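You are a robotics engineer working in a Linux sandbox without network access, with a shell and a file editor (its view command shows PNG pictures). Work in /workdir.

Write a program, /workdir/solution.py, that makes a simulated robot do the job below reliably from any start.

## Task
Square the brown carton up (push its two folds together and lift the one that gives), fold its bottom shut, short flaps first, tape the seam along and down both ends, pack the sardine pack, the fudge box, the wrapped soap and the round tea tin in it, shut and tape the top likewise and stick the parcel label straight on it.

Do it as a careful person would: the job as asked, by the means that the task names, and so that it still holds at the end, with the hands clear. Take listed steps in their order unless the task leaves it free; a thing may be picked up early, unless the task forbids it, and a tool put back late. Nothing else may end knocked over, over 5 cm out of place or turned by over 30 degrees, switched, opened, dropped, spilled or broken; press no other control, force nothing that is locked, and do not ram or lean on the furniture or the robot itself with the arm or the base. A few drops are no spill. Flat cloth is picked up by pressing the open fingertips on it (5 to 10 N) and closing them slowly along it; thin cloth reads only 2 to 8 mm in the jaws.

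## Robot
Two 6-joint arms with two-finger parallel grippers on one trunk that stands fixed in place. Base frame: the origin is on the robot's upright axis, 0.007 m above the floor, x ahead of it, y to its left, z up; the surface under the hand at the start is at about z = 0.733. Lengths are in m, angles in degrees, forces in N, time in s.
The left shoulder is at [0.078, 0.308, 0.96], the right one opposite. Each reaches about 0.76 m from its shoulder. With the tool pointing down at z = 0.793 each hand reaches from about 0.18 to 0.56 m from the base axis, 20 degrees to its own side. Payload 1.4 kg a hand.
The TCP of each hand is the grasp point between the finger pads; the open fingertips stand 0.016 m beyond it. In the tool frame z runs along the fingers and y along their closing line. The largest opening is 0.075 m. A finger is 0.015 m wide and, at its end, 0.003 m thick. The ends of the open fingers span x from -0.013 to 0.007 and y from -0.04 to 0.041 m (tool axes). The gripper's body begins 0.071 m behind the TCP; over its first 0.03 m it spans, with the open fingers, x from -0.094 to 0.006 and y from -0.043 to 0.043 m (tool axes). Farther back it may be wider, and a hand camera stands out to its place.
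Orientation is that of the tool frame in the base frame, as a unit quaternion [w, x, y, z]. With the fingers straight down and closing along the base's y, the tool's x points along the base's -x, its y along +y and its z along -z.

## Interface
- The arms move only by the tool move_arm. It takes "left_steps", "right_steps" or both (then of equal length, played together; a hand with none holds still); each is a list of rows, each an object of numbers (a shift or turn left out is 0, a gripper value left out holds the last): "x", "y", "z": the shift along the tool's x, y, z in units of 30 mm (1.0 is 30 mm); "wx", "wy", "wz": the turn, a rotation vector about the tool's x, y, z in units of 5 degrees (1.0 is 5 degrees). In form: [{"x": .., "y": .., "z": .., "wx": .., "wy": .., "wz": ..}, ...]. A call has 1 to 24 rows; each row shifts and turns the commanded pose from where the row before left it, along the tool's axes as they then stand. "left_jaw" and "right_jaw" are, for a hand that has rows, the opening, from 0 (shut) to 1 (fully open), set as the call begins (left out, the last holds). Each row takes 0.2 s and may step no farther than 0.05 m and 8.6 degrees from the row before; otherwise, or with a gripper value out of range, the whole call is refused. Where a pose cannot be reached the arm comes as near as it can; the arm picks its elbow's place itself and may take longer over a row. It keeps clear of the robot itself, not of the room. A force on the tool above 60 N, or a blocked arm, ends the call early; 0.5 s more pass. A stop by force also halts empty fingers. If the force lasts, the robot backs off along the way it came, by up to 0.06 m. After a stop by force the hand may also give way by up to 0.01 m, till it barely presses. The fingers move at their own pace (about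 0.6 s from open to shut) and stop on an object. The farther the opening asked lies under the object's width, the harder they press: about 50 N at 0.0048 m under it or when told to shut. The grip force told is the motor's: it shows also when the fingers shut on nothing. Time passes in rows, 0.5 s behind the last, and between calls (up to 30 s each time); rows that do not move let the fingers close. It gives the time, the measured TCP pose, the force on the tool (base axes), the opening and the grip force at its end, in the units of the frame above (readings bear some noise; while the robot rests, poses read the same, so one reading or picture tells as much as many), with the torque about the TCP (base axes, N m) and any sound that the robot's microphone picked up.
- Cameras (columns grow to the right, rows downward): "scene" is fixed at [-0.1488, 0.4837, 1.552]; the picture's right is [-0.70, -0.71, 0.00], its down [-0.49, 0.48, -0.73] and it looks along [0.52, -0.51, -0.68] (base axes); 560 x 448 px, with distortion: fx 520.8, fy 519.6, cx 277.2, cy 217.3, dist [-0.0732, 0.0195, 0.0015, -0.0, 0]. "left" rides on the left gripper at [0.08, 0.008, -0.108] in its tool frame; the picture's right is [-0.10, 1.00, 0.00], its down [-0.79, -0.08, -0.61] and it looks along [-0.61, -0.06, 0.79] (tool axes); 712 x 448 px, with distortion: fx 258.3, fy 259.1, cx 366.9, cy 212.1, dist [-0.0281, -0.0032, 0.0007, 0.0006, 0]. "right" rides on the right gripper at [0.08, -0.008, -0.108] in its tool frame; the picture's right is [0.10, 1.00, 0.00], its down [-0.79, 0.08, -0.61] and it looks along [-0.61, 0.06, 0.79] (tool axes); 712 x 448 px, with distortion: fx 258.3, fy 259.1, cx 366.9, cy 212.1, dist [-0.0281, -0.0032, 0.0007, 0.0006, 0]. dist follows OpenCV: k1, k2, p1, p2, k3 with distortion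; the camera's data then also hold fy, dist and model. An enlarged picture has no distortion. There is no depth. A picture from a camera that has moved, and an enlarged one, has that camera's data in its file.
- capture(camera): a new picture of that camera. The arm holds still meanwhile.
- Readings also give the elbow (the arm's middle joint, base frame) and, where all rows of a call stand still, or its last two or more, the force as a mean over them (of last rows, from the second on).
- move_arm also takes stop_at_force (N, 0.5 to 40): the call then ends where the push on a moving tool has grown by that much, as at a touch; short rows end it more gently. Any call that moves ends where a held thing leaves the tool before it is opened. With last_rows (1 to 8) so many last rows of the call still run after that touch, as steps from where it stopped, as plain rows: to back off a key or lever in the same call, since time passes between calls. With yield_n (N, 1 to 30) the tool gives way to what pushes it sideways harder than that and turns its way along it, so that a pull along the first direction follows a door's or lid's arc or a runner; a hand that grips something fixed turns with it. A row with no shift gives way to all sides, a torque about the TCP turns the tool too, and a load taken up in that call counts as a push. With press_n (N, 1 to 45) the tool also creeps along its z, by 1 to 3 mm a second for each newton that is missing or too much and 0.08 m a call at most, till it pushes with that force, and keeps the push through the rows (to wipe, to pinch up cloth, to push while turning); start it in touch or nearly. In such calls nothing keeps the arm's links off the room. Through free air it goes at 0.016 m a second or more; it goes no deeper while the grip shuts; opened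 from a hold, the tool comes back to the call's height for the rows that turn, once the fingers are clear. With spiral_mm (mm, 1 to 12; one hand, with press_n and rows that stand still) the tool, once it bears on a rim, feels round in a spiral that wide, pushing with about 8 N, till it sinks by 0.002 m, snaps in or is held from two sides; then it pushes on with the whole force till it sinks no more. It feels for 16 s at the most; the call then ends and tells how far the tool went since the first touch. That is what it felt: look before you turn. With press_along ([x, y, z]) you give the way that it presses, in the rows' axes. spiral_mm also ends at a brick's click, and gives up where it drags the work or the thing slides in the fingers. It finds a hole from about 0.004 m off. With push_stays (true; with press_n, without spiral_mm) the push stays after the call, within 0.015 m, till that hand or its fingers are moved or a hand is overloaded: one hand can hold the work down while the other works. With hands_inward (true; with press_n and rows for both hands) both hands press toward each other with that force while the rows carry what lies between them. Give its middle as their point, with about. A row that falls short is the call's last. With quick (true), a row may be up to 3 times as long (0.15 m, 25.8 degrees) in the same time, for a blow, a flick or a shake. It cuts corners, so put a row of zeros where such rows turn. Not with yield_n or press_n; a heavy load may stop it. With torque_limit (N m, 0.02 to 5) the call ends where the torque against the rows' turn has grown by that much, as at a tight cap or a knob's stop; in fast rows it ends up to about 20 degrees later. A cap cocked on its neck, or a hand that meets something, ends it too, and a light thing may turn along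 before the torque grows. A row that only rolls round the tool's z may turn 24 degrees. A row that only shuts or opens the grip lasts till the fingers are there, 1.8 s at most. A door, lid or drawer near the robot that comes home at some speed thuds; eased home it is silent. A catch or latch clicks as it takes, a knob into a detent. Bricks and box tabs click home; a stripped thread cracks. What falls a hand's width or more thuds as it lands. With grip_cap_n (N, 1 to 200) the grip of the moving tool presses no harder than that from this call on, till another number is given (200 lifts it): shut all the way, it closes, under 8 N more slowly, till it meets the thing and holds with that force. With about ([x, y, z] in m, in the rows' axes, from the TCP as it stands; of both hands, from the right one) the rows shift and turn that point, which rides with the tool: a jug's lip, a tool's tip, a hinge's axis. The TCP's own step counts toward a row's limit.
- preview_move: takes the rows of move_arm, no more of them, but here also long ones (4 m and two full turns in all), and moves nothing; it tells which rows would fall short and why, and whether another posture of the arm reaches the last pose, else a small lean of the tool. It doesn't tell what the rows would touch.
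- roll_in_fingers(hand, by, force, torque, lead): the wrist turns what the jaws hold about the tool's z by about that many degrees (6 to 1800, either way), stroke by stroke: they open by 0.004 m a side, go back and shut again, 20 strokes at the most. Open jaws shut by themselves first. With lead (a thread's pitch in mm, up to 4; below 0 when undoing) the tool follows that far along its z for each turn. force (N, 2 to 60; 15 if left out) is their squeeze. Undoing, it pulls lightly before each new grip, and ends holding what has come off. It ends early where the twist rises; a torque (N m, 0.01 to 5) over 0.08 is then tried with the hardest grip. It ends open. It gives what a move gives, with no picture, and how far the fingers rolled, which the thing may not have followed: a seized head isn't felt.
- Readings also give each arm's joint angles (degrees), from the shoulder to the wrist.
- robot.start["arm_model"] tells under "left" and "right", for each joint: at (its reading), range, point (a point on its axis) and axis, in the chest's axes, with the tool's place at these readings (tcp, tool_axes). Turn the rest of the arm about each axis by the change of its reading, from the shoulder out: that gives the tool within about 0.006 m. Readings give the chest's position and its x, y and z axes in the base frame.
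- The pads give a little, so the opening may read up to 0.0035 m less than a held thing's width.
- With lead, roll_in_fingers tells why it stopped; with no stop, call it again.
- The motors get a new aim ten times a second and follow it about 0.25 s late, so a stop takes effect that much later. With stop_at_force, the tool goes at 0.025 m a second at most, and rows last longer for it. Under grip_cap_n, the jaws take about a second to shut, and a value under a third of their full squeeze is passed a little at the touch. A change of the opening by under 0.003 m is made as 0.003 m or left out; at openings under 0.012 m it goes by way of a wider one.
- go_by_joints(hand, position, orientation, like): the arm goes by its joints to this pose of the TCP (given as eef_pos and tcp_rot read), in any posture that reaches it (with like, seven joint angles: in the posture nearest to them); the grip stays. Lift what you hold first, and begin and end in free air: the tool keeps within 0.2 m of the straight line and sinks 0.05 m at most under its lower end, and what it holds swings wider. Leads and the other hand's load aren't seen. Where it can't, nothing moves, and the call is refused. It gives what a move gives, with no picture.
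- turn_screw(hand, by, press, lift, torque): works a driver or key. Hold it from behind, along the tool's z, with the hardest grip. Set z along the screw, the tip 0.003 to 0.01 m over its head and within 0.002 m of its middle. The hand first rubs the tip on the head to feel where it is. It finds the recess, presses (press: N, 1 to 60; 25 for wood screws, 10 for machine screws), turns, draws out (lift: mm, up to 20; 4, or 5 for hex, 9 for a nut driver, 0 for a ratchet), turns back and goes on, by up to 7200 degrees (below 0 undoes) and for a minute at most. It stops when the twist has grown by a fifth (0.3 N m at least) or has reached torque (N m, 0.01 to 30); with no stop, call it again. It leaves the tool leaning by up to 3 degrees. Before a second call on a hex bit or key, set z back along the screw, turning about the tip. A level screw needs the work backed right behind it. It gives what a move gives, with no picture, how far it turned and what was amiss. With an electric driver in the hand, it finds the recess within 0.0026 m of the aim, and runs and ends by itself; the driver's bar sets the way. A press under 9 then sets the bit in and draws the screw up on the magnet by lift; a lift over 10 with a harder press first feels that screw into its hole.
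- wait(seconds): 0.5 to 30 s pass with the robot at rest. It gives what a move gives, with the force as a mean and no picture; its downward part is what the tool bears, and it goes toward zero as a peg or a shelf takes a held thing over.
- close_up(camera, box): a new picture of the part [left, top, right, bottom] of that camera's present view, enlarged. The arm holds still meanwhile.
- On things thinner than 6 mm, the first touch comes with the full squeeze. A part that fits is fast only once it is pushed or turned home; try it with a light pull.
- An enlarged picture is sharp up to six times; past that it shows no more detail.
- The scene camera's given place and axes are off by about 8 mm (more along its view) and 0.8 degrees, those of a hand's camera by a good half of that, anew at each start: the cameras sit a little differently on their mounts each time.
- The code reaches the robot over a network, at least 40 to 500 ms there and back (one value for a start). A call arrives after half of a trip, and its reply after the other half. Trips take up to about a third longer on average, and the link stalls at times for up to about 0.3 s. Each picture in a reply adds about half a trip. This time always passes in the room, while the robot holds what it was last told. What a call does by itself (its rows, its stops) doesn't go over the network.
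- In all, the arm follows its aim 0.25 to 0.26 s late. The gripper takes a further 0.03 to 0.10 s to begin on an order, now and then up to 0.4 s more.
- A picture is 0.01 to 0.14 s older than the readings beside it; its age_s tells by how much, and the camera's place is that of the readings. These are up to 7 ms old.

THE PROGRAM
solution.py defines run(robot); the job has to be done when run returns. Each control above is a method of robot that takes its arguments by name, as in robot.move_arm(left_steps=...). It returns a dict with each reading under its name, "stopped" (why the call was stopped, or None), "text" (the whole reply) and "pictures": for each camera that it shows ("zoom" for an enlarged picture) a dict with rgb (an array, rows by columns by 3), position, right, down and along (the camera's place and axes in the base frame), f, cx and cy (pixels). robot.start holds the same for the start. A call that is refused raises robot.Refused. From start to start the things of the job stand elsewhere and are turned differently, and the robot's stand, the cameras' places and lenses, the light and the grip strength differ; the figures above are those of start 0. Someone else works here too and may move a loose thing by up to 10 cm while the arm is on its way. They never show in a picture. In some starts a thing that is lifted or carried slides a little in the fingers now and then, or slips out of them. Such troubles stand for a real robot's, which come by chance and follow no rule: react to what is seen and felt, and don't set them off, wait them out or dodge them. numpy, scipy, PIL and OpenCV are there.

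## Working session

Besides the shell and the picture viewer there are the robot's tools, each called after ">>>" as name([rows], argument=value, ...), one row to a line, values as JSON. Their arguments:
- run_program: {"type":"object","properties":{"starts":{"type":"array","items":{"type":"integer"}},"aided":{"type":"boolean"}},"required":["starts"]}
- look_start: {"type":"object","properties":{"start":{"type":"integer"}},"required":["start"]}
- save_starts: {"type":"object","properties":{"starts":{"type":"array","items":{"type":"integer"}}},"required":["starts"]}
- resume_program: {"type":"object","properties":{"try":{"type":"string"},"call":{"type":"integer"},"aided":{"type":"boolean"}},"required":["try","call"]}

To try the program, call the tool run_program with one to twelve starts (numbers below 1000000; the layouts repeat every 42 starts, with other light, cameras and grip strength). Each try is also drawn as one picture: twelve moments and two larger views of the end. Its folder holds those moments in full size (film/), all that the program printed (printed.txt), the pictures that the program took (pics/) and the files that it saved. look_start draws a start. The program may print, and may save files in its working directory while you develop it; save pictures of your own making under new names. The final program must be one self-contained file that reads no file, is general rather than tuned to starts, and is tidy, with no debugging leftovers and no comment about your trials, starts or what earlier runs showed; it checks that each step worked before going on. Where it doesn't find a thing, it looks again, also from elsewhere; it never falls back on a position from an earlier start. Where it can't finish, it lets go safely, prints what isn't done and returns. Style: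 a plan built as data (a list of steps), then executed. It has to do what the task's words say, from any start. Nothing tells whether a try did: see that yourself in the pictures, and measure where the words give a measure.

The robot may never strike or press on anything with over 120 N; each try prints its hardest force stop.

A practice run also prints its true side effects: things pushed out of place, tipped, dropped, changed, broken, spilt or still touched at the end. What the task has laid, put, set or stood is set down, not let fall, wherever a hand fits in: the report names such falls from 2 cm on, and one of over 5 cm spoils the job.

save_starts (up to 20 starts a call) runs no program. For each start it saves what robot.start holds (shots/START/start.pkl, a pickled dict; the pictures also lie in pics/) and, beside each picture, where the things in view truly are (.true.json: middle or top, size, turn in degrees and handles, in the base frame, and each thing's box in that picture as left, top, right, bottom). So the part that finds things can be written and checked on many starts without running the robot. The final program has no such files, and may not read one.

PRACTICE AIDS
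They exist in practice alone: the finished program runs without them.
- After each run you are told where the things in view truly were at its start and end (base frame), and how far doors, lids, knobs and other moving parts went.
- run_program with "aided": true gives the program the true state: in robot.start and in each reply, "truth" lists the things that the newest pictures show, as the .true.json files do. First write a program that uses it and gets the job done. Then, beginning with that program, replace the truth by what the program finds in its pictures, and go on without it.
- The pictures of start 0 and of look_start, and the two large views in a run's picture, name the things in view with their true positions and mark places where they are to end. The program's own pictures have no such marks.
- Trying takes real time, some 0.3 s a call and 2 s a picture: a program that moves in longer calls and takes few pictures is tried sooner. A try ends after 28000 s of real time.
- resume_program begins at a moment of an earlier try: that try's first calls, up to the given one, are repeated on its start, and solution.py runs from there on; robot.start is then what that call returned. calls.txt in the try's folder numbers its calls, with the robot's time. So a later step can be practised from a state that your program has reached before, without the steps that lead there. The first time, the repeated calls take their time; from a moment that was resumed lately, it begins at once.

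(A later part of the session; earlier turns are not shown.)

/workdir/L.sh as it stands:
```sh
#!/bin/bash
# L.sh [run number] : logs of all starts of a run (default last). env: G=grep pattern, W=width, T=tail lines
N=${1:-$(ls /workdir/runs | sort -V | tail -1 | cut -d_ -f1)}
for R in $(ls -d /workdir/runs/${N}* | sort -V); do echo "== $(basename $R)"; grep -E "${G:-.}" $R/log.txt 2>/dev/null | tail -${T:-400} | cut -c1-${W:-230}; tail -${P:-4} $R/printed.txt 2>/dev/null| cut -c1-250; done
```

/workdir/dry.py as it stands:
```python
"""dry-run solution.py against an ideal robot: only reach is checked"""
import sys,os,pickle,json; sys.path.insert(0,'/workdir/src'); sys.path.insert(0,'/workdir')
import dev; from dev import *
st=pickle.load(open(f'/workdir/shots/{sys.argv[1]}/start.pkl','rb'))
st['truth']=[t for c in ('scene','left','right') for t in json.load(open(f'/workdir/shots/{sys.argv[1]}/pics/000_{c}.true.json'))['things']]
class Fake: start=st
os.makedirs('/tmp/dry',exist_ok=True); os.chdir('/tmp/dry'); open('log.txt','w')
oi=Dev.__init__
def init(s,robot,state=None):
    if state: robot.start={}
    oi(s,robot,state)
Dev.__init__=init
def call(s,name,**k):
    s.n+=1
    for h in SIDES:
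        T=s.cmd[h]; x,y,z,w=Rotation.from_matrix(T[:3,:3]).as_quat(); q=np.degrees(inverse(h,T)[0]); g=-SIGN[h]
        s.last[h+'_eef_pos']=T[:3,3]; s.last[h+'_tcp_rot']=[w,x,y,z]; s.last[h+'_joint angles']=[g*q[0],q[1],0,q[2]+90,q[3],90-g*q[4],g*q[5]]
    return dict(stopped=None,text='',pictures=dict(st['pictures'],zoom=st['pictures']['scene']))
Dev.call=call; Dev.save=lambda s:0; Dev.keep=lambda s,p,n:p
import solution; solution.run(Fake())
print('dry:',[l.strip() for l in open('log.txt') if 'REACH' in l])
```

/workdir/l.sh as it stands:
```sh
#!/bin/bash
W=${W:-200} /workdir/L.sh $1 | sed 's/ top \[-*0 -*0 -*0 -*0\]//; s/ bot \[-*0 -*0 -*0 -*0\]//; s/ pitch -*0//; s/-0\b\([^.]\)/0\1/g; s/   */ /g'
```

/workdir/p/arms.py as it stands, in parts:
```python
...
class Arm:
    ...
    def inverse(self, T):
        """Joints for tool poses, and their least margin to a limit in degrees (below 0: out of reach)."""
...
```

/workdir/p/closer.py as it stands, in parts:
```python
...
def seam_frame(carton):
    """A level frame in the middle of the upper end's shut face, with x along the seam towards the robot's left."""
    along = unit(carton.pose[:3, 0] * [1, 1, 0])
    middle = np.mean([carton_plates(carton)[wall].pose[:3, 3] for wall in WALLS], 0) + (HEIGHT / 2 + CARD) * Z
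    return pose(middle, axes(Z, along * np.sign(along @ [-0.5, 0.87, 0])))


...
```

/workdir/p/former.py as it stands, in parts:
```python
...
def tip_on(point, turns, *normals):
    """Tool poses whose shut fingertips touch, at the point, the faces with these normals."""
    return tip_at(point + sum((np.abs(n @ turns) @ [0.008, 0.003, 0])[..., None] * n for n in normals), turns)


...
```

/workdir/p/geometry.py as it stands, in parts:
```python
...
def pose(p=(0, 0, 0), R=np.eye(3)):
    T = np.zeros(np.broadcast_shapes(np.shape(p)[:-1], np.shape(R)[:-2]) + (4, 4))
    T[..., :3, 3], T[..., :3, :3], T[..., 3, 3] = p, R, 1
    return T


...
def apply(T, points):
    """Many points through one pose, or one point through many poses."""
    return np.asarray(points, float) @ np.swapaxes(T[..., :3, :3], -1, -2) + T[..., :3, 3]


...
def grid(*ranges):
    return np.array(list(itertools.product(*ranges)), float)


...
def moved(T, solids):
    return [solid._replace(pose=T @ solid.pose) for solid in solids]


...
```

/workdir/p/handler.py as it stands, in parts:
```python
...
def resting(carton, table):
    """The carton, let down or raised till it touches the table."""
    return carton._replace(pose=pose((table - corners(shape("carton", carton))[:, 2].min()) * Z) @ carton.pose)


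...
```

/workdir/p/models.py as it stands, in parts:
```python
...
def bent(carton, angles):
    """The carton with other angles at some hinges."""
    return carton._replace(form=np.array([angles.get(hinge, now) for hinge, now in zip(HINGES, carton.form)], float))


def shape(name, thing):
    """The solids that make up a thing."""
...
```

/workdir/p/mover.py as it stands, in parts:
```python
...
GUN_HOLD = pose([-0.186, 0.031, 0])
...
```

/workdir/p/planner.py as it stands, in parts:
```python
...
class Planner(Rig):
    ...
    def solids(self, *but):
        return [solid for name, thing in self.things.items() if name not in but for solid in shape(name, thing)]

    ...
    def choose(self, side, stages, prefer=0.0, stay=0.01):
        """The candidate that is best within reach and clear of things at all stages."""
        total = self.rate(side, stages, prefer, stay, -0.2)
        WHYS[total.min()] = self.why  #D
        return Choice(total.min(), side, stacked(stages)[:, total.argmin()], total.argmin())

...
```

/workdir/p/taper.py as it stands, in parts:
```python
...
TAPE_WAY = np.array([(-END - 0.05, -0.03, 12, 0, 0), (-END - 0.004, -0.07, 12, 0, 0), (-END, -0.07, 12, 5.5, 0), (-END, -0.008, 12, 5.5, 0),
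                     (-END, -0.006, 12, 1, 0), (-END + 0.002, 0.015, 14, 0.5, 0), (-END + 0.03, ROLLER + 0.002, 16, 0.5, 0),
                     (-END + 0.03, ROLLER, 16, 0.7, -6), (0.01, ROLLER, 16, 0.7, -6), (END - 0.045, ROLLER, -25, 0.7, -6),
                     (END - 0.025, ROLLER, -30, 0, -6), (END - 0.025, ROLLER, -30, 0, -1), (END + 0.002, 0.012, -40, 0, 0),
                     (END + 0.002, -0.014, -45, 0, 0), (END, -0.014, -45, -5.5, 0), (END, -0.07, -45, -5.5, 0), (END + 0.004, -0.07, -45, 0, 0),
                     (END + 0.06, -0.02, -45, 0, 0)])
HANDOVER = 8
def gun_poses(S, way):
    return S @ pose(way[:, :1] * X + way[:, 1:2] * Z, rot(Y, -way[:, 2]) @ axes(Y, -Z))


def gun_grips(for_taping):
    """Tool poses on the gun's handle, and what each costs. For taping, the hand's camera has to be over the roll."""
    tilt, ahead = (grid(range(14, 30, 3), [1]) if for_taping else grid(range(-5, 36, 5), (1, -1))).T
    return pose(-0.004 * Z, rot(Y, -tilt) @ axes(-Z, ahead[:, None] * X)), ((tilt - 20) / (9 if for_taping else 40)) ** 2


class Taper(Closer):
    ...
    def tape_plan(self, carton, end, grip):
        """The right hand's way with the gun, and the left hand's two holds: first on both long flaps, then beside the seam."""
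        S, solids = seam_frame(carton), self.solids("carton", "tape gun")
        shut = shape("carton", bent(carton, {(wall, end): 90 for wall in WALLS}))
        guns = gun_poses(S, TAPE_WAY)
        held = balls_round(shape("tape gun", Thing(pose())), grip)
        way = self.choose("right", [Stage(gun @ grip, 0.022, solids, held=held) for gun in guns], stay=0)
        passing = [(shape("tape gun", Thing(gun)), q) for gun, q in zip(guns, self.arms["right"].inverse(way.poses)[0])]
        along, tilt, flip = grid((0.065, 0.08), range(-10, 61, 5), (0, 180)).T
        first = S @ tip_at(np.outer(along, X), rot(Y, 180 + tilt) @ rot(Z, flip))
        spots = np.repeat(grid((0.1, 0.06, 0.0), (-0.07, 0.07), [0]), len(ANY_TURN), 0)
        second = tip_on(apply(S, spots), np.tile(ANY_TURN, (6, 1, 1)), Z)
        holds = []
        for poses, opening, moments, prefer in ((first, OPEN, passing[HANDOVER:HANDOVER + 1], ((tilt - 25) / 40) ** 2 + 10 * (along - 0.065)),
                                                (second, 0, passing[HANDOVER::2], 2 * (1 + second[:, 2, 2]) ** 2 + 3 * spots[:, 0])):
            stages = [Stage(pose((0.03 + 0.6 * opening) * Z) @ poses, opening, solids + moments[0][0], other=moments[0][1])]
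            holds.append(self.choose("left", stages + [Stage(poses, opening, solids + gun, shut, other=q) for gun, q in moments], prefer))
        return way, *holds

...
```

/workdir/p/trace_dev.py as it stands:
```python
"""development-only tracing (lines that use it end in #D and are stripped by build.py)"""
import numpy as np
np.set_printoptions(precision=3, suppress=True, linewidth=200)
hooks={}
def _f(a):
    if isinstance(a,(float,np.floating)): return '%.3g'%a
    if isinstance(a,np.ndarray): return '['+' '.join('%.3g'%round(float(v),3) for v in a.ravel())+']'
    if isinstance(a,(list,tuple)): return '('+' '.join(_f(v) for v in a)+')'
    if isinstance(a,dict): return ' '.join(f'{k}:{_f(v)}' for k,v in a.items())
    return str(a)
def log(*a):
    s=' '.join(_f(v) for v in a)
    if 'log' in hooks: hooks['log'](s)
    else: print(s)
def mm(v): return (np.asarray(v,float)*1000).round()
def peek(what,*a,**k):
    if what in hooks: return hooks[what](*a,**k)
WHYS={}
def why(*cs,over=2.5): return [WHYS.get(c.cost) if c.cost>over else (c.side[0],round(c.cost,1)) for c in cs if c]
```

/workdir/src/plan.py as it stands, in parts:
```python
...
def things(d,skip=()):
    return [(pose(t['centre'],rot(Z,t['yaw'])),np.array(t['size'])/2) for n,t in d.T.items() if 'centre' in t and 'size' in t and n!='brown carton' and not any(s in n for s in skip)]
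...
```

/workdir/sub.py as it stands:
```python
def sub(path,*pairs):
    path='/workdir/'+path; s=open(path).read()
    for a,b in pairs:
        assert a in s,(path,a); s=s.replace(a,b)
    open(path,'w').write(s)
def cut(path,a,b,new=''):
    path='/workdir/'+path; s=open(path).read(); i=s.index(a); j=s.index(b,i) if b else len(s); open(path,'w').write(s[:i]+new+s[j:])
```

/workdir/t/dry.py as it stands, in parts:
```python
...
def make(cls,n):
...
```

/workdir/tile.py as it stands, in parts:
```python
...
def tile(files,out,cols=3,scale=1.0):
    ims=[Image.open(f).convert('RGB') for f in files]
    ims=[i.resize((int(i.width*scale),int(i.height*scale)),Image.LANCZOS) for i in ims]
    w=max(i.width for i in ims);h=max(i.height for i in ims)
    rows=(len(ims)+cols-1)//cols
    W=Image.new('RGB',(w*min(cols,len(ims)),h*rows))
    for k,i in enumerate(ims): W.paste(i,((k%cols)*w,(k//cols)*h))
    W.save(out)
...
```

>>> resume_program(try="069_start3", call=352, aided=true)

```text
start 3: the program ran to its end; ended at 650 s after 90 calls; force stops 0; side effects: gift fudge broken; gift carton back bottom is still touched; gift gun is still touched; picture: runs/070_start3/film.png
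truly, at the start (base frame, m): brown carton middle [0.308, -0.283, 0.743], turned -82.0 degrees; sardine pack middle [0.36, 0.131, 0.754], turned 136.0 degrees; brown carton inside top [0.264, -0.289, 0.83], turned -82.0 degrees; fudge box middle [0.373, -0.08, 0.759], turned -121.0 degrees; wrapped soap middle [0.287, -0.016, 0.755], turned 72.0 degrees; round tea tin middle [0.508, 0.089, 0.76], turned -80.0 degrees; parcel label middle [0.537, -0.078, 0.816], turned -112.0 degrees; brown carton left bottom flap middle [0.214, -0.26, 0.75], turned to 0.0 degrees (shut 90.0, open 0.0); brown carton front bottom flap middle [0.215, -0.295, 0.743], turned to 0.0 degrees (shut 90.0, open 0.0); brown carton left wall middle [0.303, -0.248, 0.75], turned to 2.0 degrees (shut 90.0, open 0.0); brown carton back bottom flap middle [0.238, -0.464, 0.753], turned to 0.0 degrees (shut 90.0, open 0.0); brown carton left top flap middle [0.392, -0.236, 0.75], turned to 0.0 degrees (shut 90.0, open 0.0); brown carton back wall middle [0.331, -0.451, 0.753], turned to 178.0 degrees (shut 90.0, open 0.0); brown carton front top flap middle [0.401, -0.27, 0.743], turned to 0.0 degrees (shut 90.0, open 0.0); brown carton right bottom flap middle [0.247, -0.498, 0.746], turned to -0.0 degrees (shut 90.0, open 0.0); brown carton right wall middle [0.336, -0.486, 0.746], turned to 2.0 degrees (shut 90.0, open 0.0)
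truly, at the end (base frame, m): brown carton middle [0.32, -0.203, 0.878], turned -62.0 degrees; sardine pack middle [0.36, 0.131, 0.754], turned 136.0 degrees; brown carton inside top [0.397, -0.163, 0.922], turned -62.0 degrees; fudge box middle [0.348, 0.049, 0.759], turned -44.0 degrees; wrapped soap middle [0.277, -0.002, 0.755], turned 135.0 degrees; round tea tin middle [0.508, 0.089, 0.76], turned -80.0 degrees; parcel label middle [0.537, -0.078, 0.816], turned -112.0 degrees; blue tape gun middle [0.302, -0.02, 1.101], turned -64.0 degrees; brown carton left bottom flap middle [0.36, -0.093, 0.924], turned to 90.0 degrees (shut 90.0, open 0.0); brown carton back bottom flap middle [0.436, -0.142, 0.928], turned to 90.3 degrees (shut 90.0, open 0.0); brown carton back wall middle [0.474, -0.122, 0.877], turned to 90.1 degrees (shut 90.0, open 0.0); brown carton left wall middle [0.34, -0.055, 0.877], turned to 89.9 degrees (shut 90.0, open 0.0); brown carton front bottom flap middle [0.358, -0.183, 0.928], turned to 90.2 degrees (shut 90.0, open 0.0); brown carton right bottom flap middle [0.433, -0.232, 0.924], turned to 90.0 degrees (shut 90.0, open 0.0); brown carton left top flap middle [0.341, -0.056, 0.787], turned to 1.3 degrees (shut 90.0, open 0.0); label feeder middle [0.561, -0.087, 0.779], turned -112.0 degrees
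truly, parts that move: brown carton left bottom flap turns from 90 (shut) to 0 (open) degrees: 0 at the start, 0 to 93.3 on the way, 90 at the end; brown carton front bottom flap turns from 90 (shut) to 0 (open) degrees: 0 at the start, -3.6 to 90.3 on the way, 90.2 at the end; brown carton left wall turns from 90 (shut) to 0 (open) degrees: 2 at the start, 2 to 92.1 on the way, 89.9 at the end; brown carton back bottom flap turns from 90 (shut) to 0 (open) degrees: 0 at the start, -1.4 to 90.3 on the way, 90.3 at the end; brown carton left top flap turns from 90 (shut) to 0 (open) degrees: 0 at the start, 0 to 1.4 on the way, 1.3 at the end; brown carton back wall turns from 90 (shut) to 0 (open) degrees: 178 at the start, 87.9 to 178 on the way, 90.1 at the end; brown carton front top flap turns from 90 (shut) to 0 (open) degrees: 0 at the start, -0.7 to 0.9 on the way, 0.2 at the end; brown carton right bottom flap turns from 90 (shut) to 0 (open) degrees: -0 at the start, -0 to 102.2 on the way, 90 at the end
```

```bash
cd /workdir && ./l.sh 070_start3 | tail -52; ls runs/070_start3 | grep -v shot | head -30
```

```text
== 070_start3
352 begin 06:24:24 (/workdir/runs/069_start3/ck0352.pkl 1.3)
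352 pick tape gun ((right 2.64 margin 6 lack [0 0] q [-72 67 -51 62 17 99]))
357 seen tape gun 0.76/0.76 133 [518 -819 28] 8 ERR [-2 -6 0] -0.8 []
362 gripped 22 22 57.9
366 held tape gun 0.598 113 [0 -1 -1] [1 -1 0] (ERR [-1 -5 4] roller [-1 -8 3])
369 seen carton 0.85/0.85 335 [397 -192 135] yaw 115 roll -180 c 90 top [2 1 0 1] bot [87 52 87 50] ERR [0 -3 -1] -0.1 [0 0 0 0 1 -1 -1 0 0]
369 tape ((r 0) (l 0.2) (l 0.6))
377 held tape gun 0.579 170 [5 -1 0] [0 -1 0] (ERR [0 -2 0] roller [-2 -5 0])
380 seen carton 0.86/0.86 190 [399 -191 135] yaw 115 roll -180 c 90 top [2 1 0 0] bot [87 53 87 49] ERR [1 -2 -1] -0.5 [0 0 0 0 0 -1 0 -1 -2]
380 tape ((r 0) (l 0.1) (l 0.7))
386 held tape gun 0.556 170 [0 0 2] [0 0 0] (ERR [2 -2 -1] roller [1 -3 -1])
388 strain left:(149 27) 7
391 seen carton 0.87/0.87 162 [399 -190 135] yaw 115 roll -180 c 91 top [2 1 0 0] bot [90 88 90 89] ERR [1 -1 -1] -0.8 [1 0 0 0 0 0 -2 0 -1]
393 roll [-176 -40] [-177 -2 -38] [0 0 0] 
394 roll [-164 -50] [-160 -2 -50] [-1 1 1] 
395 roll [-153 -60] [-150 -1 -59] [0 0 0] 
396 roll [-141 -70] [-138 0 -69] [-1 0 1] 
397 roll [-137 -70] [-133 -1 -66] [5 0 -1] 
398 roll [-137 -55] [-134 -2 -54] [5 1 1] rip
399 roll [-137 -39] [-134 -1 -40] [5 1 1] rip
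400 roll [-137 -24] [-134 -1 -24] [5 1 1] 
401 roll [-137 -8] [-133 0 -6] [5 0 0] rip
402 roll [-137 -6] [-139 0 -5] [1 0 -1] 
404 roll [-136 4] [-130 1 9] [0 0 -1] 
405 roll [-135 15] [-137 -2 19] [0 0 0] 
406 roll [-121 15] [-109 0 14] [-1 1 2] 
407 roll [-107 15] [-99 -2 19] [-1 1 0] 
408 roll [-107 13] [-105 4 7] [0 0 -5] rip
409 roll [-90 13] [-88 2 8] [0 1 -4] 
410 roll [-74 13] [-72 3 8] [0 0 -4] rip
411 roll [-57 13] [-55 4 8] [0 0 -4] rip
412 roll [-40 13] [-38 4 8] [0 1 -4] rip
413 roll [-23 13] [-23 3 7] [0 1 -4] 
414 roll [-7 13] [-5 4 7] [0 0 -5] rip
415 roll [10 13] [11 4 7] [0 0 -5] rip
421 strain left:(125 22) 4
424 seen carton 0.75/0.75 243 [389 -169 136] yaw 117 roll -180 c 90 top [2 1 0 0] bot [87 88 90 89] ERR [0 -2 0] -0.5 [0 1 0 0 0 -3 -2 0 -1]
426 roll [26 13] [29 4 8] [1 0 -6] rip
428 roll [43 13] [46 7 8] [0 -1 -7] rip
430 roll [59 13] [57 5 8] [0 -1 -7] 
432 roll [76 13] [73 3 8] [0 -1 -6] rip
434 roll [92 13] [93 0 8] [1 0 -5] rip
435 roll [102 13] [100 2 9] [0 -2 -7] rip
437 roll [112 13] [108 3 9] [0 0 -5] 
439 roll [112 13] [110 -1 11] [1 1 0] 
440 roll [126 12] [129 1 11] [-1 -1 -2] 
441 call move_arm None (the left forearm leant on something, up to 9 N)
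442 call move_arm None (right hand out of reach, approached as far as the arm can: row 1 (row 1: the arm would meet the other arm; short by 0.01 m and 1.0 degrees) the left forearm leant on somethin
442 FAILED tape a pose was out of reach
calls.txt
film
film.png
log.txt
o357_001_tapegun.jpg
o366_002_tapegun.jpg
o369_003_carton.jpg
o377_004_tapegun.jpg
o380_005_carton.jpg
o386_006_tapegun.jpg
o391_007_carton.jpg
o424_008_carton.jpg
pics
printed.txt
solution.py
```

View /workdir/runs/070_start3/film.png

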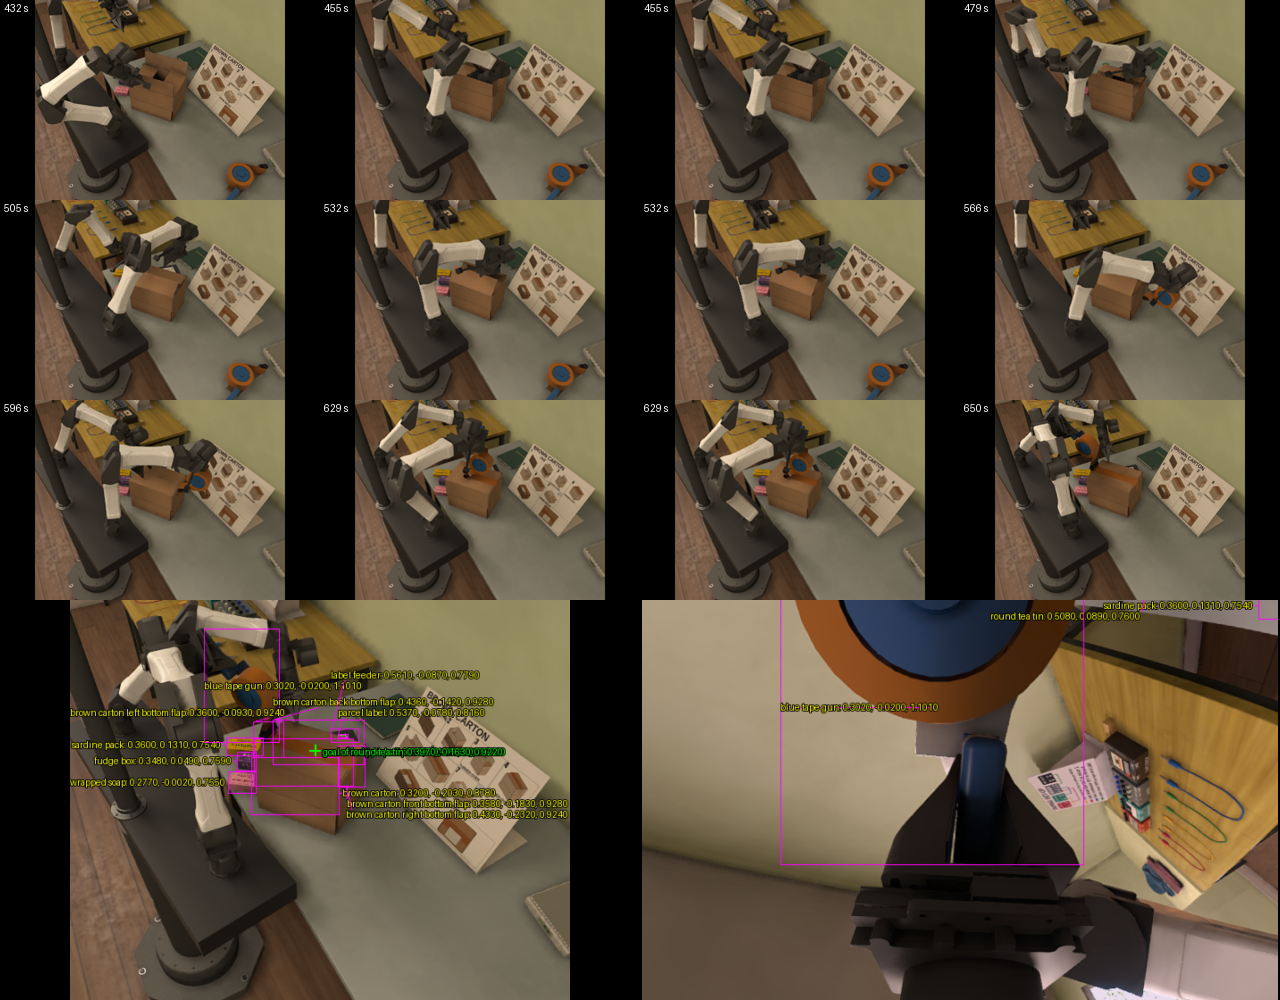

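```bash
cd /workdir && cat p/arms.py | sed -n 1,120p; grep -n "leant" runs/070_start3/log.txt | cut -c1-500
```

```text
from geometry import *

# ---------------------------------------------------------------- the robot's build

SIDES = ("left", "right")
SIGN = {"left": 1.0, "right": -1.0}
OTHER = {"left": "right", "right": "left"}

# Joint vectors are in radians: base yaw, three pitches, wrist yaw, roll; all right-handed,
# and zero with the upper arm upright and the rest pointing ahead.
UPPER, FORE, FORE_UP, WRIST, HAND, HAND_SIDE = 0.264, 0.245, 0.06, 0.074, 0.1663, 0.044
LINKS = pose([[0, 0, 0], [0.02, 0, 0], [0, 0, UPPER], [FORE, 0, FORE_UP], [WRIST, 0, 0], [0, 0, 0]])
JOINT_AXES = (2, 1, 1, 1, 2, 0)
TOOL = pose([HAND, 0, -HAND_SIDE], np.column_stack([-Z, Y, X]))
SHOULDER = {side: np.array([0.06, 0.3 * SIGN[side], 0.96]) for side in SIDES}
LOW = {"left": np.radians([-173, -88, -88, -88, -88, -118]), "right": np.radians([-148, -88, -88, -88, -88, -118])}
HIGH = {"left": np.radians([148, 118, 85, 88, 88, 118]), "right": np.radians([173, 118, 85, 88, 88, 118])}
STIFFNESS = np.array([80.0, 80, 80, 10, 10, 10])
FRICTION = np.radians([0.4, 1.0, 1.0, 1.2, 1.2, 1.2])
MOUNT = {side: pose([0.08, 0.008 * s, -0.108], axes([-0.61, -0.06 * s, 0.79], [-0.1 * s, 1, 0])) for side, s in SIGN.items()}
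TRUE_AT = np.radians([0, 10, 16, 64, 0, 0])
TIP = np.array([-0.003, 0.0, 0.016])
ARM_BALLS = {1: np.array([(0, 0, 0.13, 0.042), (0, 0, 0.2, 0.042)]),
             2: np.array([(0, 0, 0, 0.055), (0.06, 0, 0.06, 0.045), (0.12, 0, 0.06, 0.038), (0.18, 0, 0.06, 0.038)]),
             3: np.array([(0, 0, 0, 0.045), (0.03, 0, 0.05, 0.035), (0.074, 0, 0.06, 0.037)])}
TRUNK = [Solid(pose([0, 0, 0.5]), (0.16, 0.42, 0.355)), Solid(pose([-0.05, 0, 1.2]), (0.05, 0.1, 0.4))]


def hand_parts(opening):
    """Balls (x, y, z, radius) in the tool frame that cover the two fingers, the body, the motor and the camera."""
    finger = []
    for s in (0.0, 0.2, 0.45, 0.7, 0.95):
        r = 0.0015 + 0.011 * s
        finger += [(x, opening / 2 + r, 0.0145 - 0.078 * s, r) for x in np.linspace(0.005 - r, r - 0.010 - 0.078 * s, 2 + (s > 0.5))]
    return [np.array(finger), np.array(finger) * [1, -1, 1, 1],
            grid((-0.008, -0.044, -0.080), (-0.029, 0.029), [-0.085], [0.016]),
            grid([-0.044], [0], (-0.12, -0.15, -0.175), [0.032]),
            np.array([(0.01, 0, -0.124, 0.008), (0.045, 0, -0.122, 0.008), (0.088, 0, -0.118, 0.018)])]


def carry(T, balls):
    """Centres of balls that ride on one pose or many."""
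    return balls[:, :3] @ np.swapaxes(T[..., :3, :3], -1, -2) + T[..., None, :3, 3]


class Arm:
    """An arm's geometry. Its trim holds the offsets of its joints, and nudges of its camera and of its stand.

    The stand is placed so that the offsets leave the TCP where it is read in the posture TRUE_AT.
    Joint vectors, poses and trims may be single or come in arrays."""

    def __init__(self, side, trim=np.zeros(18)):
        self.side, self.offsets, self.mount = side, trim[..., :6], MOUNT[side] @ nudge(trim[..., 6:12])
        self.stand = pose(SHOULDER[side])
        read, bare = (self.forward(q)[..., :3, 3] for q in (TRUE_AT, TRUE_AT + self.offsets))
        self.stand = pose(read) @ nudge(trim[..., 12:]) @ pose(-bare) @ self.stand

    def frames(self, q):
        """Frames of the six links and of the tool."""
        q = np.asarray(q)
        T, frames, cos, sin = self.stand, [], np.cos(q), np.sin(q)
        for n, k in enumerate(JOINT_AXES):
            M = LINKS[n] + np.zeros(q.shape[:-1] + (1, 1))
            i, j = (k + 1) % 3, (k + 2) % 3
            M[..., i, i], M[..., j, j], M[..., j, i], M[..., i, j] = cos[..., n], cos[..., n], sin[..., n], -sin[..., n]
            T = T @ M
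            frames.append(T)
        return frames + [T @ TOOL]

    def forward(self, q):
        return self.frames(q)[-1]

    def jacobian(self, q, point):
        """How a point of the tool shifts with each joint."""
        frames = self.frames(q)
        w = np.stack([F[..., :3, k] for F, k in zip(frames, JOINT_AXES)], -1)
        return np.cross(w, apply(frames[-1], point)[..., None] - np.stack([F[..., :3, 3] for F in frames[:6]], -1), axis=-2)

    def inverse(self, T):
        """Joints for tool poses, and their least margin to a limit in degrees (below 0: out of reach)."""
        T = inv(self.stand) @ T
        x, y, z = (np.moveaxis(T[..., :3, k], -1, 0) for k in range(3))
        w = np.moveaxis(apply(T, [-HAND_SIDE, 0, -HAND]), -1, 0)
        q1 = np.arctan2(w[1], w[0])
        c, s = np.cos(q1), np.sin(q1)
        pitch = np.arctan2(-z[2], c * z[0] + s * z[1])
        q5 = np.arcsin(np.clip(c * z[1] - s * z[0], -1, 1))
        r = np.hypot(w[0], w[1]) - 0.02 - WRIST * np.cos(pitch)
        h = w[2] + WRIST * np.sin(pitch)
        fore, d = math.hypot(FORE, FORE_UP), np.hypot(r, h)
        bend = np.arccos(np.clip((d * d - UPPER ** 2 - fore ** 2) / (2 * UPPER * fore), -1, 1))
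        q2 = np.arctan2(r, h) - np.arctan2(fore * np.sin(bend), UPPER + fore * np.cos(bend))
        q3 = bend - math.pi / 2 + math.atan2(FORE_UP, FORE)
        q4 = wrap(pitch - q2 - q3, 2 * math.pi)
        up = np.array([c * np.sin(pitch), s * np.sin(pitch), np.cos(pitch)])
        q = np.stack([q1, q2, q3, q4, q5, np.arctan2((up * y).sum(0), -(up * x).sum(0))], -1)
        low, high = self.limits()
        return q, np.minimum(np.degrees(np.minimum(q - low, high - q).min(-1)), 500 * (UPPER + fore - d))

    def limits(self):
        return LOW[self.side] + np.maximum(self.offsets, 0), HIGH[self.side] + np.minimum(self.offsets, 0)

    def balls(self, q, hand):
        """Centres and radii of the balls that cover the arm, after those of its hand."""
        frames = self.frames(q)
        groups = [(frames[6], hand)] + [(frames[k], balls) for k, balls in ARM_BALLS.items()]
        return np.concatenate([carry(*group) for group in groups], -2), np.concatenate([balls[:, 3] for _, balls in groups])

    def lumps(self, q, opening, own_camera):
        """Convex groups of balls that hide things from a camera."""
        frames = self.frames(q)
        parts = hand_parts(opening)
        parts[:3] = [part * [1, 1, 1, 0] + np.c_[0 * r, 0.3 * r * np.sign(part[:, 1]), 0 * r, 1.3 * r] for part in parts[:3] for r in [part[:, 3]]]
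        groups = [(frames[6], part) for part in parts[:4 if own_camera else 5]]
        groups += [(frames[0], np.array([(0, 0, -0.1, 0.05), (0.01, 0, 0, 0.055)])), (frames[2], ARM_BALLS[2]),
                   (frames[1], np.array([(0, 0, 0, 0.045), (0, 0, UPPER, 0.045)])), (frames[3], ARM_BALLS[3])]
        return [(carry(*group), group[1][:, 3] + (0.003 if own_camera else 0.01)) for group in groups]


AS_READ = {side: Arm(side) for side in SIDES}
47:441   call move_arm None (the left forearm leant on something, up to 9 N)
48:442   call move_arm None (right hand out of reach, approached as far as the arm can: row 1 (row 1: the arm would meet the other arm; short by 0.01 m and 1.0 degrees) the left forearm leant on something, up to 11 N)
```

```bash
cd /workdir && cat t/dry.py t/d2.py t/D.sh | head -120; ls t
```

```text
from common import *
from survey import *
import copy
LAY=pickle.load(open('/workdir/t/lay.pkl','rb')); st=pickle.load(open('/workdir/shots/9/start.pkl','rb'))
def make(cls,n):
    class Fake:
        start=st; Refused=KeyError; t=0
        def move_arm(s,**k):
            s.t+=.7+.2*max([len(b) for a,b in k.items() if 'steps' in a]+[0]); r=dict(j.reply,stopped=None,text='',time=s.t)
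            for h in SIDES:
                T=AS_READ[h].forward(j.aim[h]); r[h+'_eef_pos']=T[:3,3]; r[h+'_tcp_rot']=np.roll(Rotation.from_matrix(T[:3,:3]).as_quat(),1)
                if h+'_jaw' in k: r[h+'_grip_width']=max(k[h+'_jaw']*.075,getattr(j,'fake_width',.003))
            return r
        wait=move_arm
    class Dry(cls):
        def shoot(s,*a,**k): pass
        def watch(s,*g,**k):
            if g: s.things['carton']=g[0]
            return s.carton
        def close_look(s,side,name): j.fake_width=2*GOODS[name][1][1] if name in GOODS else .022; return True
        def review(s): pass
        def check_held(s,side): pass
        def pinch(s,*a): j.fake_width=.003; cls.pinch(s,*a)
    j=Dry(Fake()); j.table,j.things=copy.deepcopy(LAY[n]); j.home=dict(j.things)
    feet=corners([s for s in j.solids() if s.colour]); j.free=cv2.convexHull(feet[feet[:,2]<j.table+.02,:2].astype(np.float32))[:,0].astype(float)
    j.step_back(); return j
from dry import *
from taper import *
import trace_dev,os
trace_dev.hooks['log']=lambda s: print(s) if any(k in s for k in sys.argv[2].split(',')) else None
def squared(cls,n):
    j=make(cls,n); f=f'/tmp/sq{n}.pkl'
    if not os.path.exists(f):
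        j.lay_handy(0); j.open_up(0); j.square(0); pickle.dump(j.things,open(f,'wb'))
    j.things=pickle.load(open(f,'rb')); j.step_back(); return j
if __name__=='__main__':
  for n in eval(sys.argv[1]):
    print('==',n); j=squared(Taper,n); t=time.time(); c=j.carton; print(mm(c.pose[:2,3]),round(heading(c.pose[:3,0])))
    for end in ('bottom','top'):
        j.things['carton']=bent(c,{(w,end):75 for w in SHORT})
        if end=='top': j.things['carton']=resting(bent(j.carton,{(w,'bottom'):90 for w in WALLS})._replace(pose=c.pose@turn(X,180)),j.table)
        try: j.fold_long(0,end)
        except Failed as e: print('FAILED',e); j.step_back()
#!/bin/bash
# D.sh script keywords : dry run on all layouts
export OPENBLAS_NUM_THREADS=1; cd /workdir/t
python3 $1 "${3:-(0,1,2,3,5,6,7)}" $2 > /tmp/a 2>&1 & python3 $1 "${4:-(8,9,10,11,16,18)}" $2 > /tmp/b 2>&1; wait; cat /tmp/a /tmp/b | paste -sd'|' | sed 's/==/\n/g; s/  */ /g'
D.sh
cal.pkl
cal1.py
cal2.py
cal3.pkl
cal3.py
cal4.py
cal5.py
cal6.py
cal7.py
col.py
common.py
crop.py
d1.py
d2.py
d3.py
dims.py
dry.py
fr.pkl
fr.py
lay.pkl
lf.py
map.py
map2.py
mklay.py
s0.py
tv.py
```

```bash
cd /workdir && cat >> t/dry.py <<'E'
def from_ck(cls,path):
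    j=make(cls,3)
    with open('/workdir/runs/'+path,'rb') as f: pickle.load(f); d=pickle.load(f)[0]
    j.__dict__.update(d); return j
E
cat > t/d4.py <<'E'
from dry import *
from taper import *
j=from_ck(Taper,'069_start3/ck0352.pkl')
grip=GUN_HOLD@gun_grips(True)[0][2]
c0=j.carton
for dx,dy,dyaw in ((0,0,0),(0.03,-0.03,0),(0.04,0.03,0),(0,0,12),(0.02,0,-10),(-.02,-.05,5)):
    c=c0._replace(pose=pose([dx,dy,0])@pose(c0.pose[:3,3],rot(Z,dyaw))@pose(-c0.pose[:3,3])@c0.pose)
    S=seam_frame(c); solids=j.solids('carton','tape gun'); shut=shape('carton',bent(c,{(w,'bottom'):90 for w in WALLS}))
    guns=gun_poses(S,TAPE_WAY); Q,m=j.arms['right'].inverse(guns@grip)
    print('==',dx,dy,dyaw,'margin',m.min().round())
    for grow in (0,0.02,0.04):
      out=[]
      for spot in grid((0.1,0.05,0.0,-0.06),(-0.07,0.07),[0]):
        P=tip_on(apply(S,spot),ANY_TURN,Z)
        st=[Stage(P,0,solids+[s._replace(half=np.add(s.half,grow)) for s in shape('tape gun',Thing(g))[:3]]+shape('tape gun',Thing(g))[3:],shut,other=q) for g,q in list(zip(guns,Q))[HANDOVER:-1]]
        ch=j.choose('left',st,2*(1+P[:,2,2])**2,0); out.append('%.1f(%d)'%(ch.cost,np.degrees(np.arccos(-ch.poses[0][2,2]))))
      print(grow,*out)
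E
cd t && OPENBLAS_NUM_THREADS=1 python3 d4.py; grep -n "def tip_on" -A8 ../p/former.py
```

```text
== 0 0 0 margin 22.0
0 0.2(38) 15.1(79) 0.9(55) 20.3(88) 3.1(61) 21.6(48) 9.1(91) 10.3(84)
0.02 2.9(55) 15.1(79) 6.8(70) 21.2(43) 9.4(86) 24.8(72) 11.2(91) 10.3(84)
0.04 12.9(78) 15.1(79) 22.0(83) 24.4(74) 27.0(86) 26.5(75) 18.6(91) 10.3(84)
== 0.03 -0.03 0 margin 26.0
0 0.4(55) 13.1(79) 1.2(70) 17.6(88) 3.6(61) 16.9(91) 7.2(91) 10.7(91)
0.02 2.2(70) 13.1(79) 5.7(70) 20.3(79) 6.0(91) 16.9(91) 18.9(91) 10.7(91)
0.04 8.5(78) 13.1(79) 17.1(64) 20.3(79) 13.6(91) 16.9(91) 25.5(88) 10.7(91)
== 0.04 0.03 0 margin 26.0
0 0.9(45) 13.7(84) 3.2(70) 18.1(80) 8.8(83) 18.6(80) 7.1(83) 9.5(88)
0.02 7.4(78) 13.7(84) 11.9(83) 18.1(80) 13.3(78) 18.6(80) 21.2(83) 9.5(88)
0.04 18.9(64) 13.7(84) 26.8(83) 18.1(80) 28.3(78) 18.6(80) 36.6(87) 9.5(88)
== 0 0 12 margin 26.0
0 0.1(32) 12.5(87) 0.1(41) 15.6(81) 0.3(51) 16.5(64) 0.7(61) 15.0(75)
0.02 0.2(45) 14.3(79) 0.3(51) 20.2(90) 0.9(70) 21.1(86) 1.8(83) 22.7(91)
0.04 0.8(61) 19.7(84) 1.1(64) 21.2(65) 2.4(78) 24.6(79) 4.0(91) 22.7(91)
== 0.02 0 -10 margin 21.0
0 4.7(83) 6.8(82) 14.5(91) 10.8(91) 17.0(91) 9.1(75) 24.1(84) 4.4(84)
0.02 15.7(55) 6.8(82) 27.5(72) 10.8(91) 23.3(88) 9.1(75) 25.6(91) 4.4(84)
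0.04 32.9(55) 7.5(87) 34.5(88) 10.8(91) 34.4(88) 9.1(75) 29.3(88) 4.4(84)
== -0.02 -0.05 5 margin 21.0
0 0.1(38) 11.3(85) 0.3(51) 17.2(85) 0.5(61) 18.1(73) 1.1(70) 15.5(70)
0.02 0.2(45) 13.9(87) 0.5(61) 17.9(90) 1.5(70) 18.5(91) 3.6(86) 21.5(72)
0.04 1.5(78) 16.5(90) 3.5(78) 22.2(56) 5.6(86) 18.5(91) 9.3(91) 21.9(91)
40:def tip_on(point, turns, *normals):
41-    """Tool poses whose shut fingertips touch, at the point, the faces with these normals."""
42-    return tip_at(point + sum((np.abs(n @ turns) @ [0.008, 0.003, 0])[..., None] * n for n in normals), turns)
43-
44-
45-class Former(Mover):
46-    """Squares the carton, turns it over and folds its flaps."""
47-
48-    def fold_pushes(self, carton, angles, but=()):
```

```bash
cd /workdir && cat t/map2.py; sed -n 1,40p p/former.py; grep -n "def pinch_for" p/former.py
```

```text
from dry import *
from taper import *
j=make(Taper,9); j.things={'carton':j.carton}; j.aim={k:np.radians([0,20,10,50,0,0]) for k in SIDES}
xs=np.arange(.30,.58,.04); ys=np.arange(0.02,-.40,-.07)
for yaw in map(int,sys.argv[1:]):
  print('yaw',yaw,' y=',ys.round(2))
  for x in xs:
    row=[]
    for y in ys:
        c=Thing(pose([x,y,j.table+.089],rot(Z,yaw)@rot(X,90)),np.array([2.]+[0]*8)); j.things['carton']=c
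        ch=j.fold_pushes(c,[2,25,60,88]); q=j.arms['right'].inverse(ch[1].poses[-2])[0]; o=bent(c,{'corner':92}); B=o.pose; edge=apply(B,[0,-.089,.1355])
        p=j.pinch_for('left',('back','bottom'),[o,o._replace(pose=pose(edge,rot(B[:3,0],25))@pose(-edge)@B)],[q,q],(0,-12,-24))
        row.append('%d%d%d'%tuple(min(9,a.cost) for a in ch+[p]))
    print('  %.2f'%x,*row)
from mover import *

# ---------------------------------------------------------------- forming the carton

# The ways in which the four edges of the shut fingers run from their tip.
FINGER_EDGES = grid((0, -1), (-0.29, 0.29), [-1])
PINCH, LOOSE, CARTON_WEIGHT = 0.05, 0.018, 1.4

# The corner's angle when the newly opened carton is let go, and that to which it is bent to stay square.
SPRUNG, OVERSQUARE = 62, 131

# Where both arms reach all round the flat carton and the standing one: x, y and the heading of its length.
OPENING_SPOT, WORK_SPOT = np.array([0.43, -0.24, 80]), np.array([0.41, -0.195, 118])


def off_spot(poses):
    yaw = np.degrees(np.arctan2(poses[..., 1, 0], poses[..., 0, 0]))
    return (((poses[..., :2, 3] - WORK_SPOT[:2]) / 0.045) ** 2).sum(-1) + np.minimum((wrap(yaw - WORK_SPOT[2], 180) / 9) ** 2, 4)


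def sheared(carton, corner, share=0.5):
    """The carton with another corner angle; it stays in place this share of the way from its front wall to its back wall."""
    other = bent(carton, {"corner": corner})
    shift = carton_plates(carton)["back"].pose[:3, 3] - carton_plates(other)["back"].pose[:3, 3]
    return other._replace(pose=pose(share * shift) @ other.pose)


def tipped(carton):
    """The lying carton, with its bottom end raised."""
    edge = apply(carton.pose, [0, -(WIDTH + CARD) / 2, HEIGHT / 2 + FLAP])
    return carton._replace(pose=pose(edge, rot(carton.pose[:3, 0], 25)) @ pose(-edge) @ carton.pose)


def slant(turns, outward):
    """By how many degrees the shut fingers' foremost edge leans outward from upright."""
    edges = turns @ FINGER_EDGES.T
    return np.degrees(np.arctan2(outward @ edges, Z @ edges)).min(-1)


def tip_on(point, turns, *normals):
179:    def pinch_for(self, side, hinge, cartons, others=(), skews=(0,), slip_out=False):
```

```bash
cd /workdir && python3 - <<'E'
from sub import *
sub('p/taper.py',
('''        passing = [(shape("tape gun", Thing(gun)), q) for gun, q in zip(guns, self.arms["right"].inverse(way.poses)[0])]
''','''        bulk = [solid._replace(half=np.add(solid.half, 0.012 * bool(solid.colour))) for solid in shape("tape gun", Thing(pose()))]
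        passing = [(moved(gun, bulk), q) for gun, q in zip(guns, self.arms["right"].inverse(way.poses)[0])]
'''),
('''        spots = np.repeat(grid((0.1, 0.06, 0.0), (-0.07, 0.07), [0]), len(ANY_TURN), 0)
        second = tip_on(apply(S, spots), np.tile(ANY_TURN, (6, 1, 1)), Z)
''','''        spots = np.repeat(grid((0.105, 0.06), [-0.072], [0]), len(ANY_TURN), 0)
        second = tip_on(apply(S, spots), np.tile(ANY_TURN, (2, 1, 1)), Z)
'''),
("passing[HANDOVER::2]","passing[HANDOVER:]"))
E
cat > t/map3.py <<'E'
from dry import *
from taper import *
j=make(Taper,9); j.things={'carton':j.carton}; j.aim={k:np.radians([0,20,10,50,0,0]) for k in SIDES}
grip=GUN_HOLD@gun_grips(True)[0][2]
xs=np.arange(.35,.48,.04); ys=np.arange(-.12,-.29,-.05); end=sys.argv[1]
for yaw in map(int,sys.argv[2:]):
  print(end,'yaw',yaw,' y=',ys.round(2))
  for x in xs:
    row=[]
    for y in ys:
        c=resting(Thing(pose([x,y,0],rot(Z,yaw)@rot(X,180*(end=='bottom'))),np.array([90.]+[90*(end=='top')]*4+[90]*4)),j.table); j.things['carton']=c
        row.append('%d%d%d'%tuple(min(9,a.cost) for a in j.tape_plan(c,end,grip)))
    print('  %.2f'%x,*row)
E
cd t; export OPENBLAS_NUM_THREADS=1; time (python3 map3.py bottom 112 120 128 136 144 > /tmp/a & python3 map3.py top 112 120 128 136 144 > /tmp/b; wait); paste /tmp/a /tmp/b
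```

```text
bottom yaw 112  y= [-0.12 -0.17 -0.22 -0.27]	top yaw 112  y= [-0.12 -0.17 -0.22 -0.27]
  0.35 007 003 002 001	  0.35 006 001 000 000
  0.39 009 006 006 002	  0.39 008 001 000 000
  0.43 009 009 008 002	  0.43 008 003 002 002
  0.47 009 009 007 004	  0.47 009 006 007 004
bottom yaw 120  y= [-0.12 -0.17 -0.22 -0.27]	top yaw 120  y= [-0.12 -0.17 -0.22 -0.27]
  0.35 401 400 400 300	  0.35 400 400 400 300
  0.39 002 000 000 000	  0.39 001 000 000 000
  0.43 003 002 001 000	  0.43 001 000 000 000
  0.47 009 004 002 101	  0.47 001 000 000 000
bottom yaw 128  y= [-0.12 -0.17 -0.22 -0.27]	top yaw 128  y= [-0.12 -0.17 -0.22 -0.27]
  0.35 900 900 900 900	  0.35 900 900 900 900
  0.39 100 100 100 100	  0.39 100 100 100 100
  0.43 000 000 000 900	  0.43 000 000 000 000
  0.47 001 000 900 900	  0.47 000 000 000 100
bottom yaw 136  y= [-0.12 -0.17 -0.22 -0.27]	top yaw 136  y= [-0.12 -0.17 -0.22 -0.27]
  0.35 900 900 900 900	  0.35 900 900 900 900
  0.39 900 900 900 900	  0.39 900 900 900 900
  0.43 000 000 900 900	  0.43 000 000 000 900
  0.47 900 900 900 900	  0.47 000 000 900 900
bottom yaw 144  y= [-0.12 -0.17 -0.22 -0.27]	top yaw 144  y= [-0.12 -0.17 -0.22 -0.27]
  0.35 900 900 900 900	  0.35 900 900 900 900
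  0.39 900 900 900 900	  0.39 900 900 900 900
  0.43 900 900 900 900	  0.43 200 200 900 900
  0.47 900 900 900 900	  0.47 900 900 900 900
real	0m22.848s
user	0m40.133s
sys	0m0.948s
```

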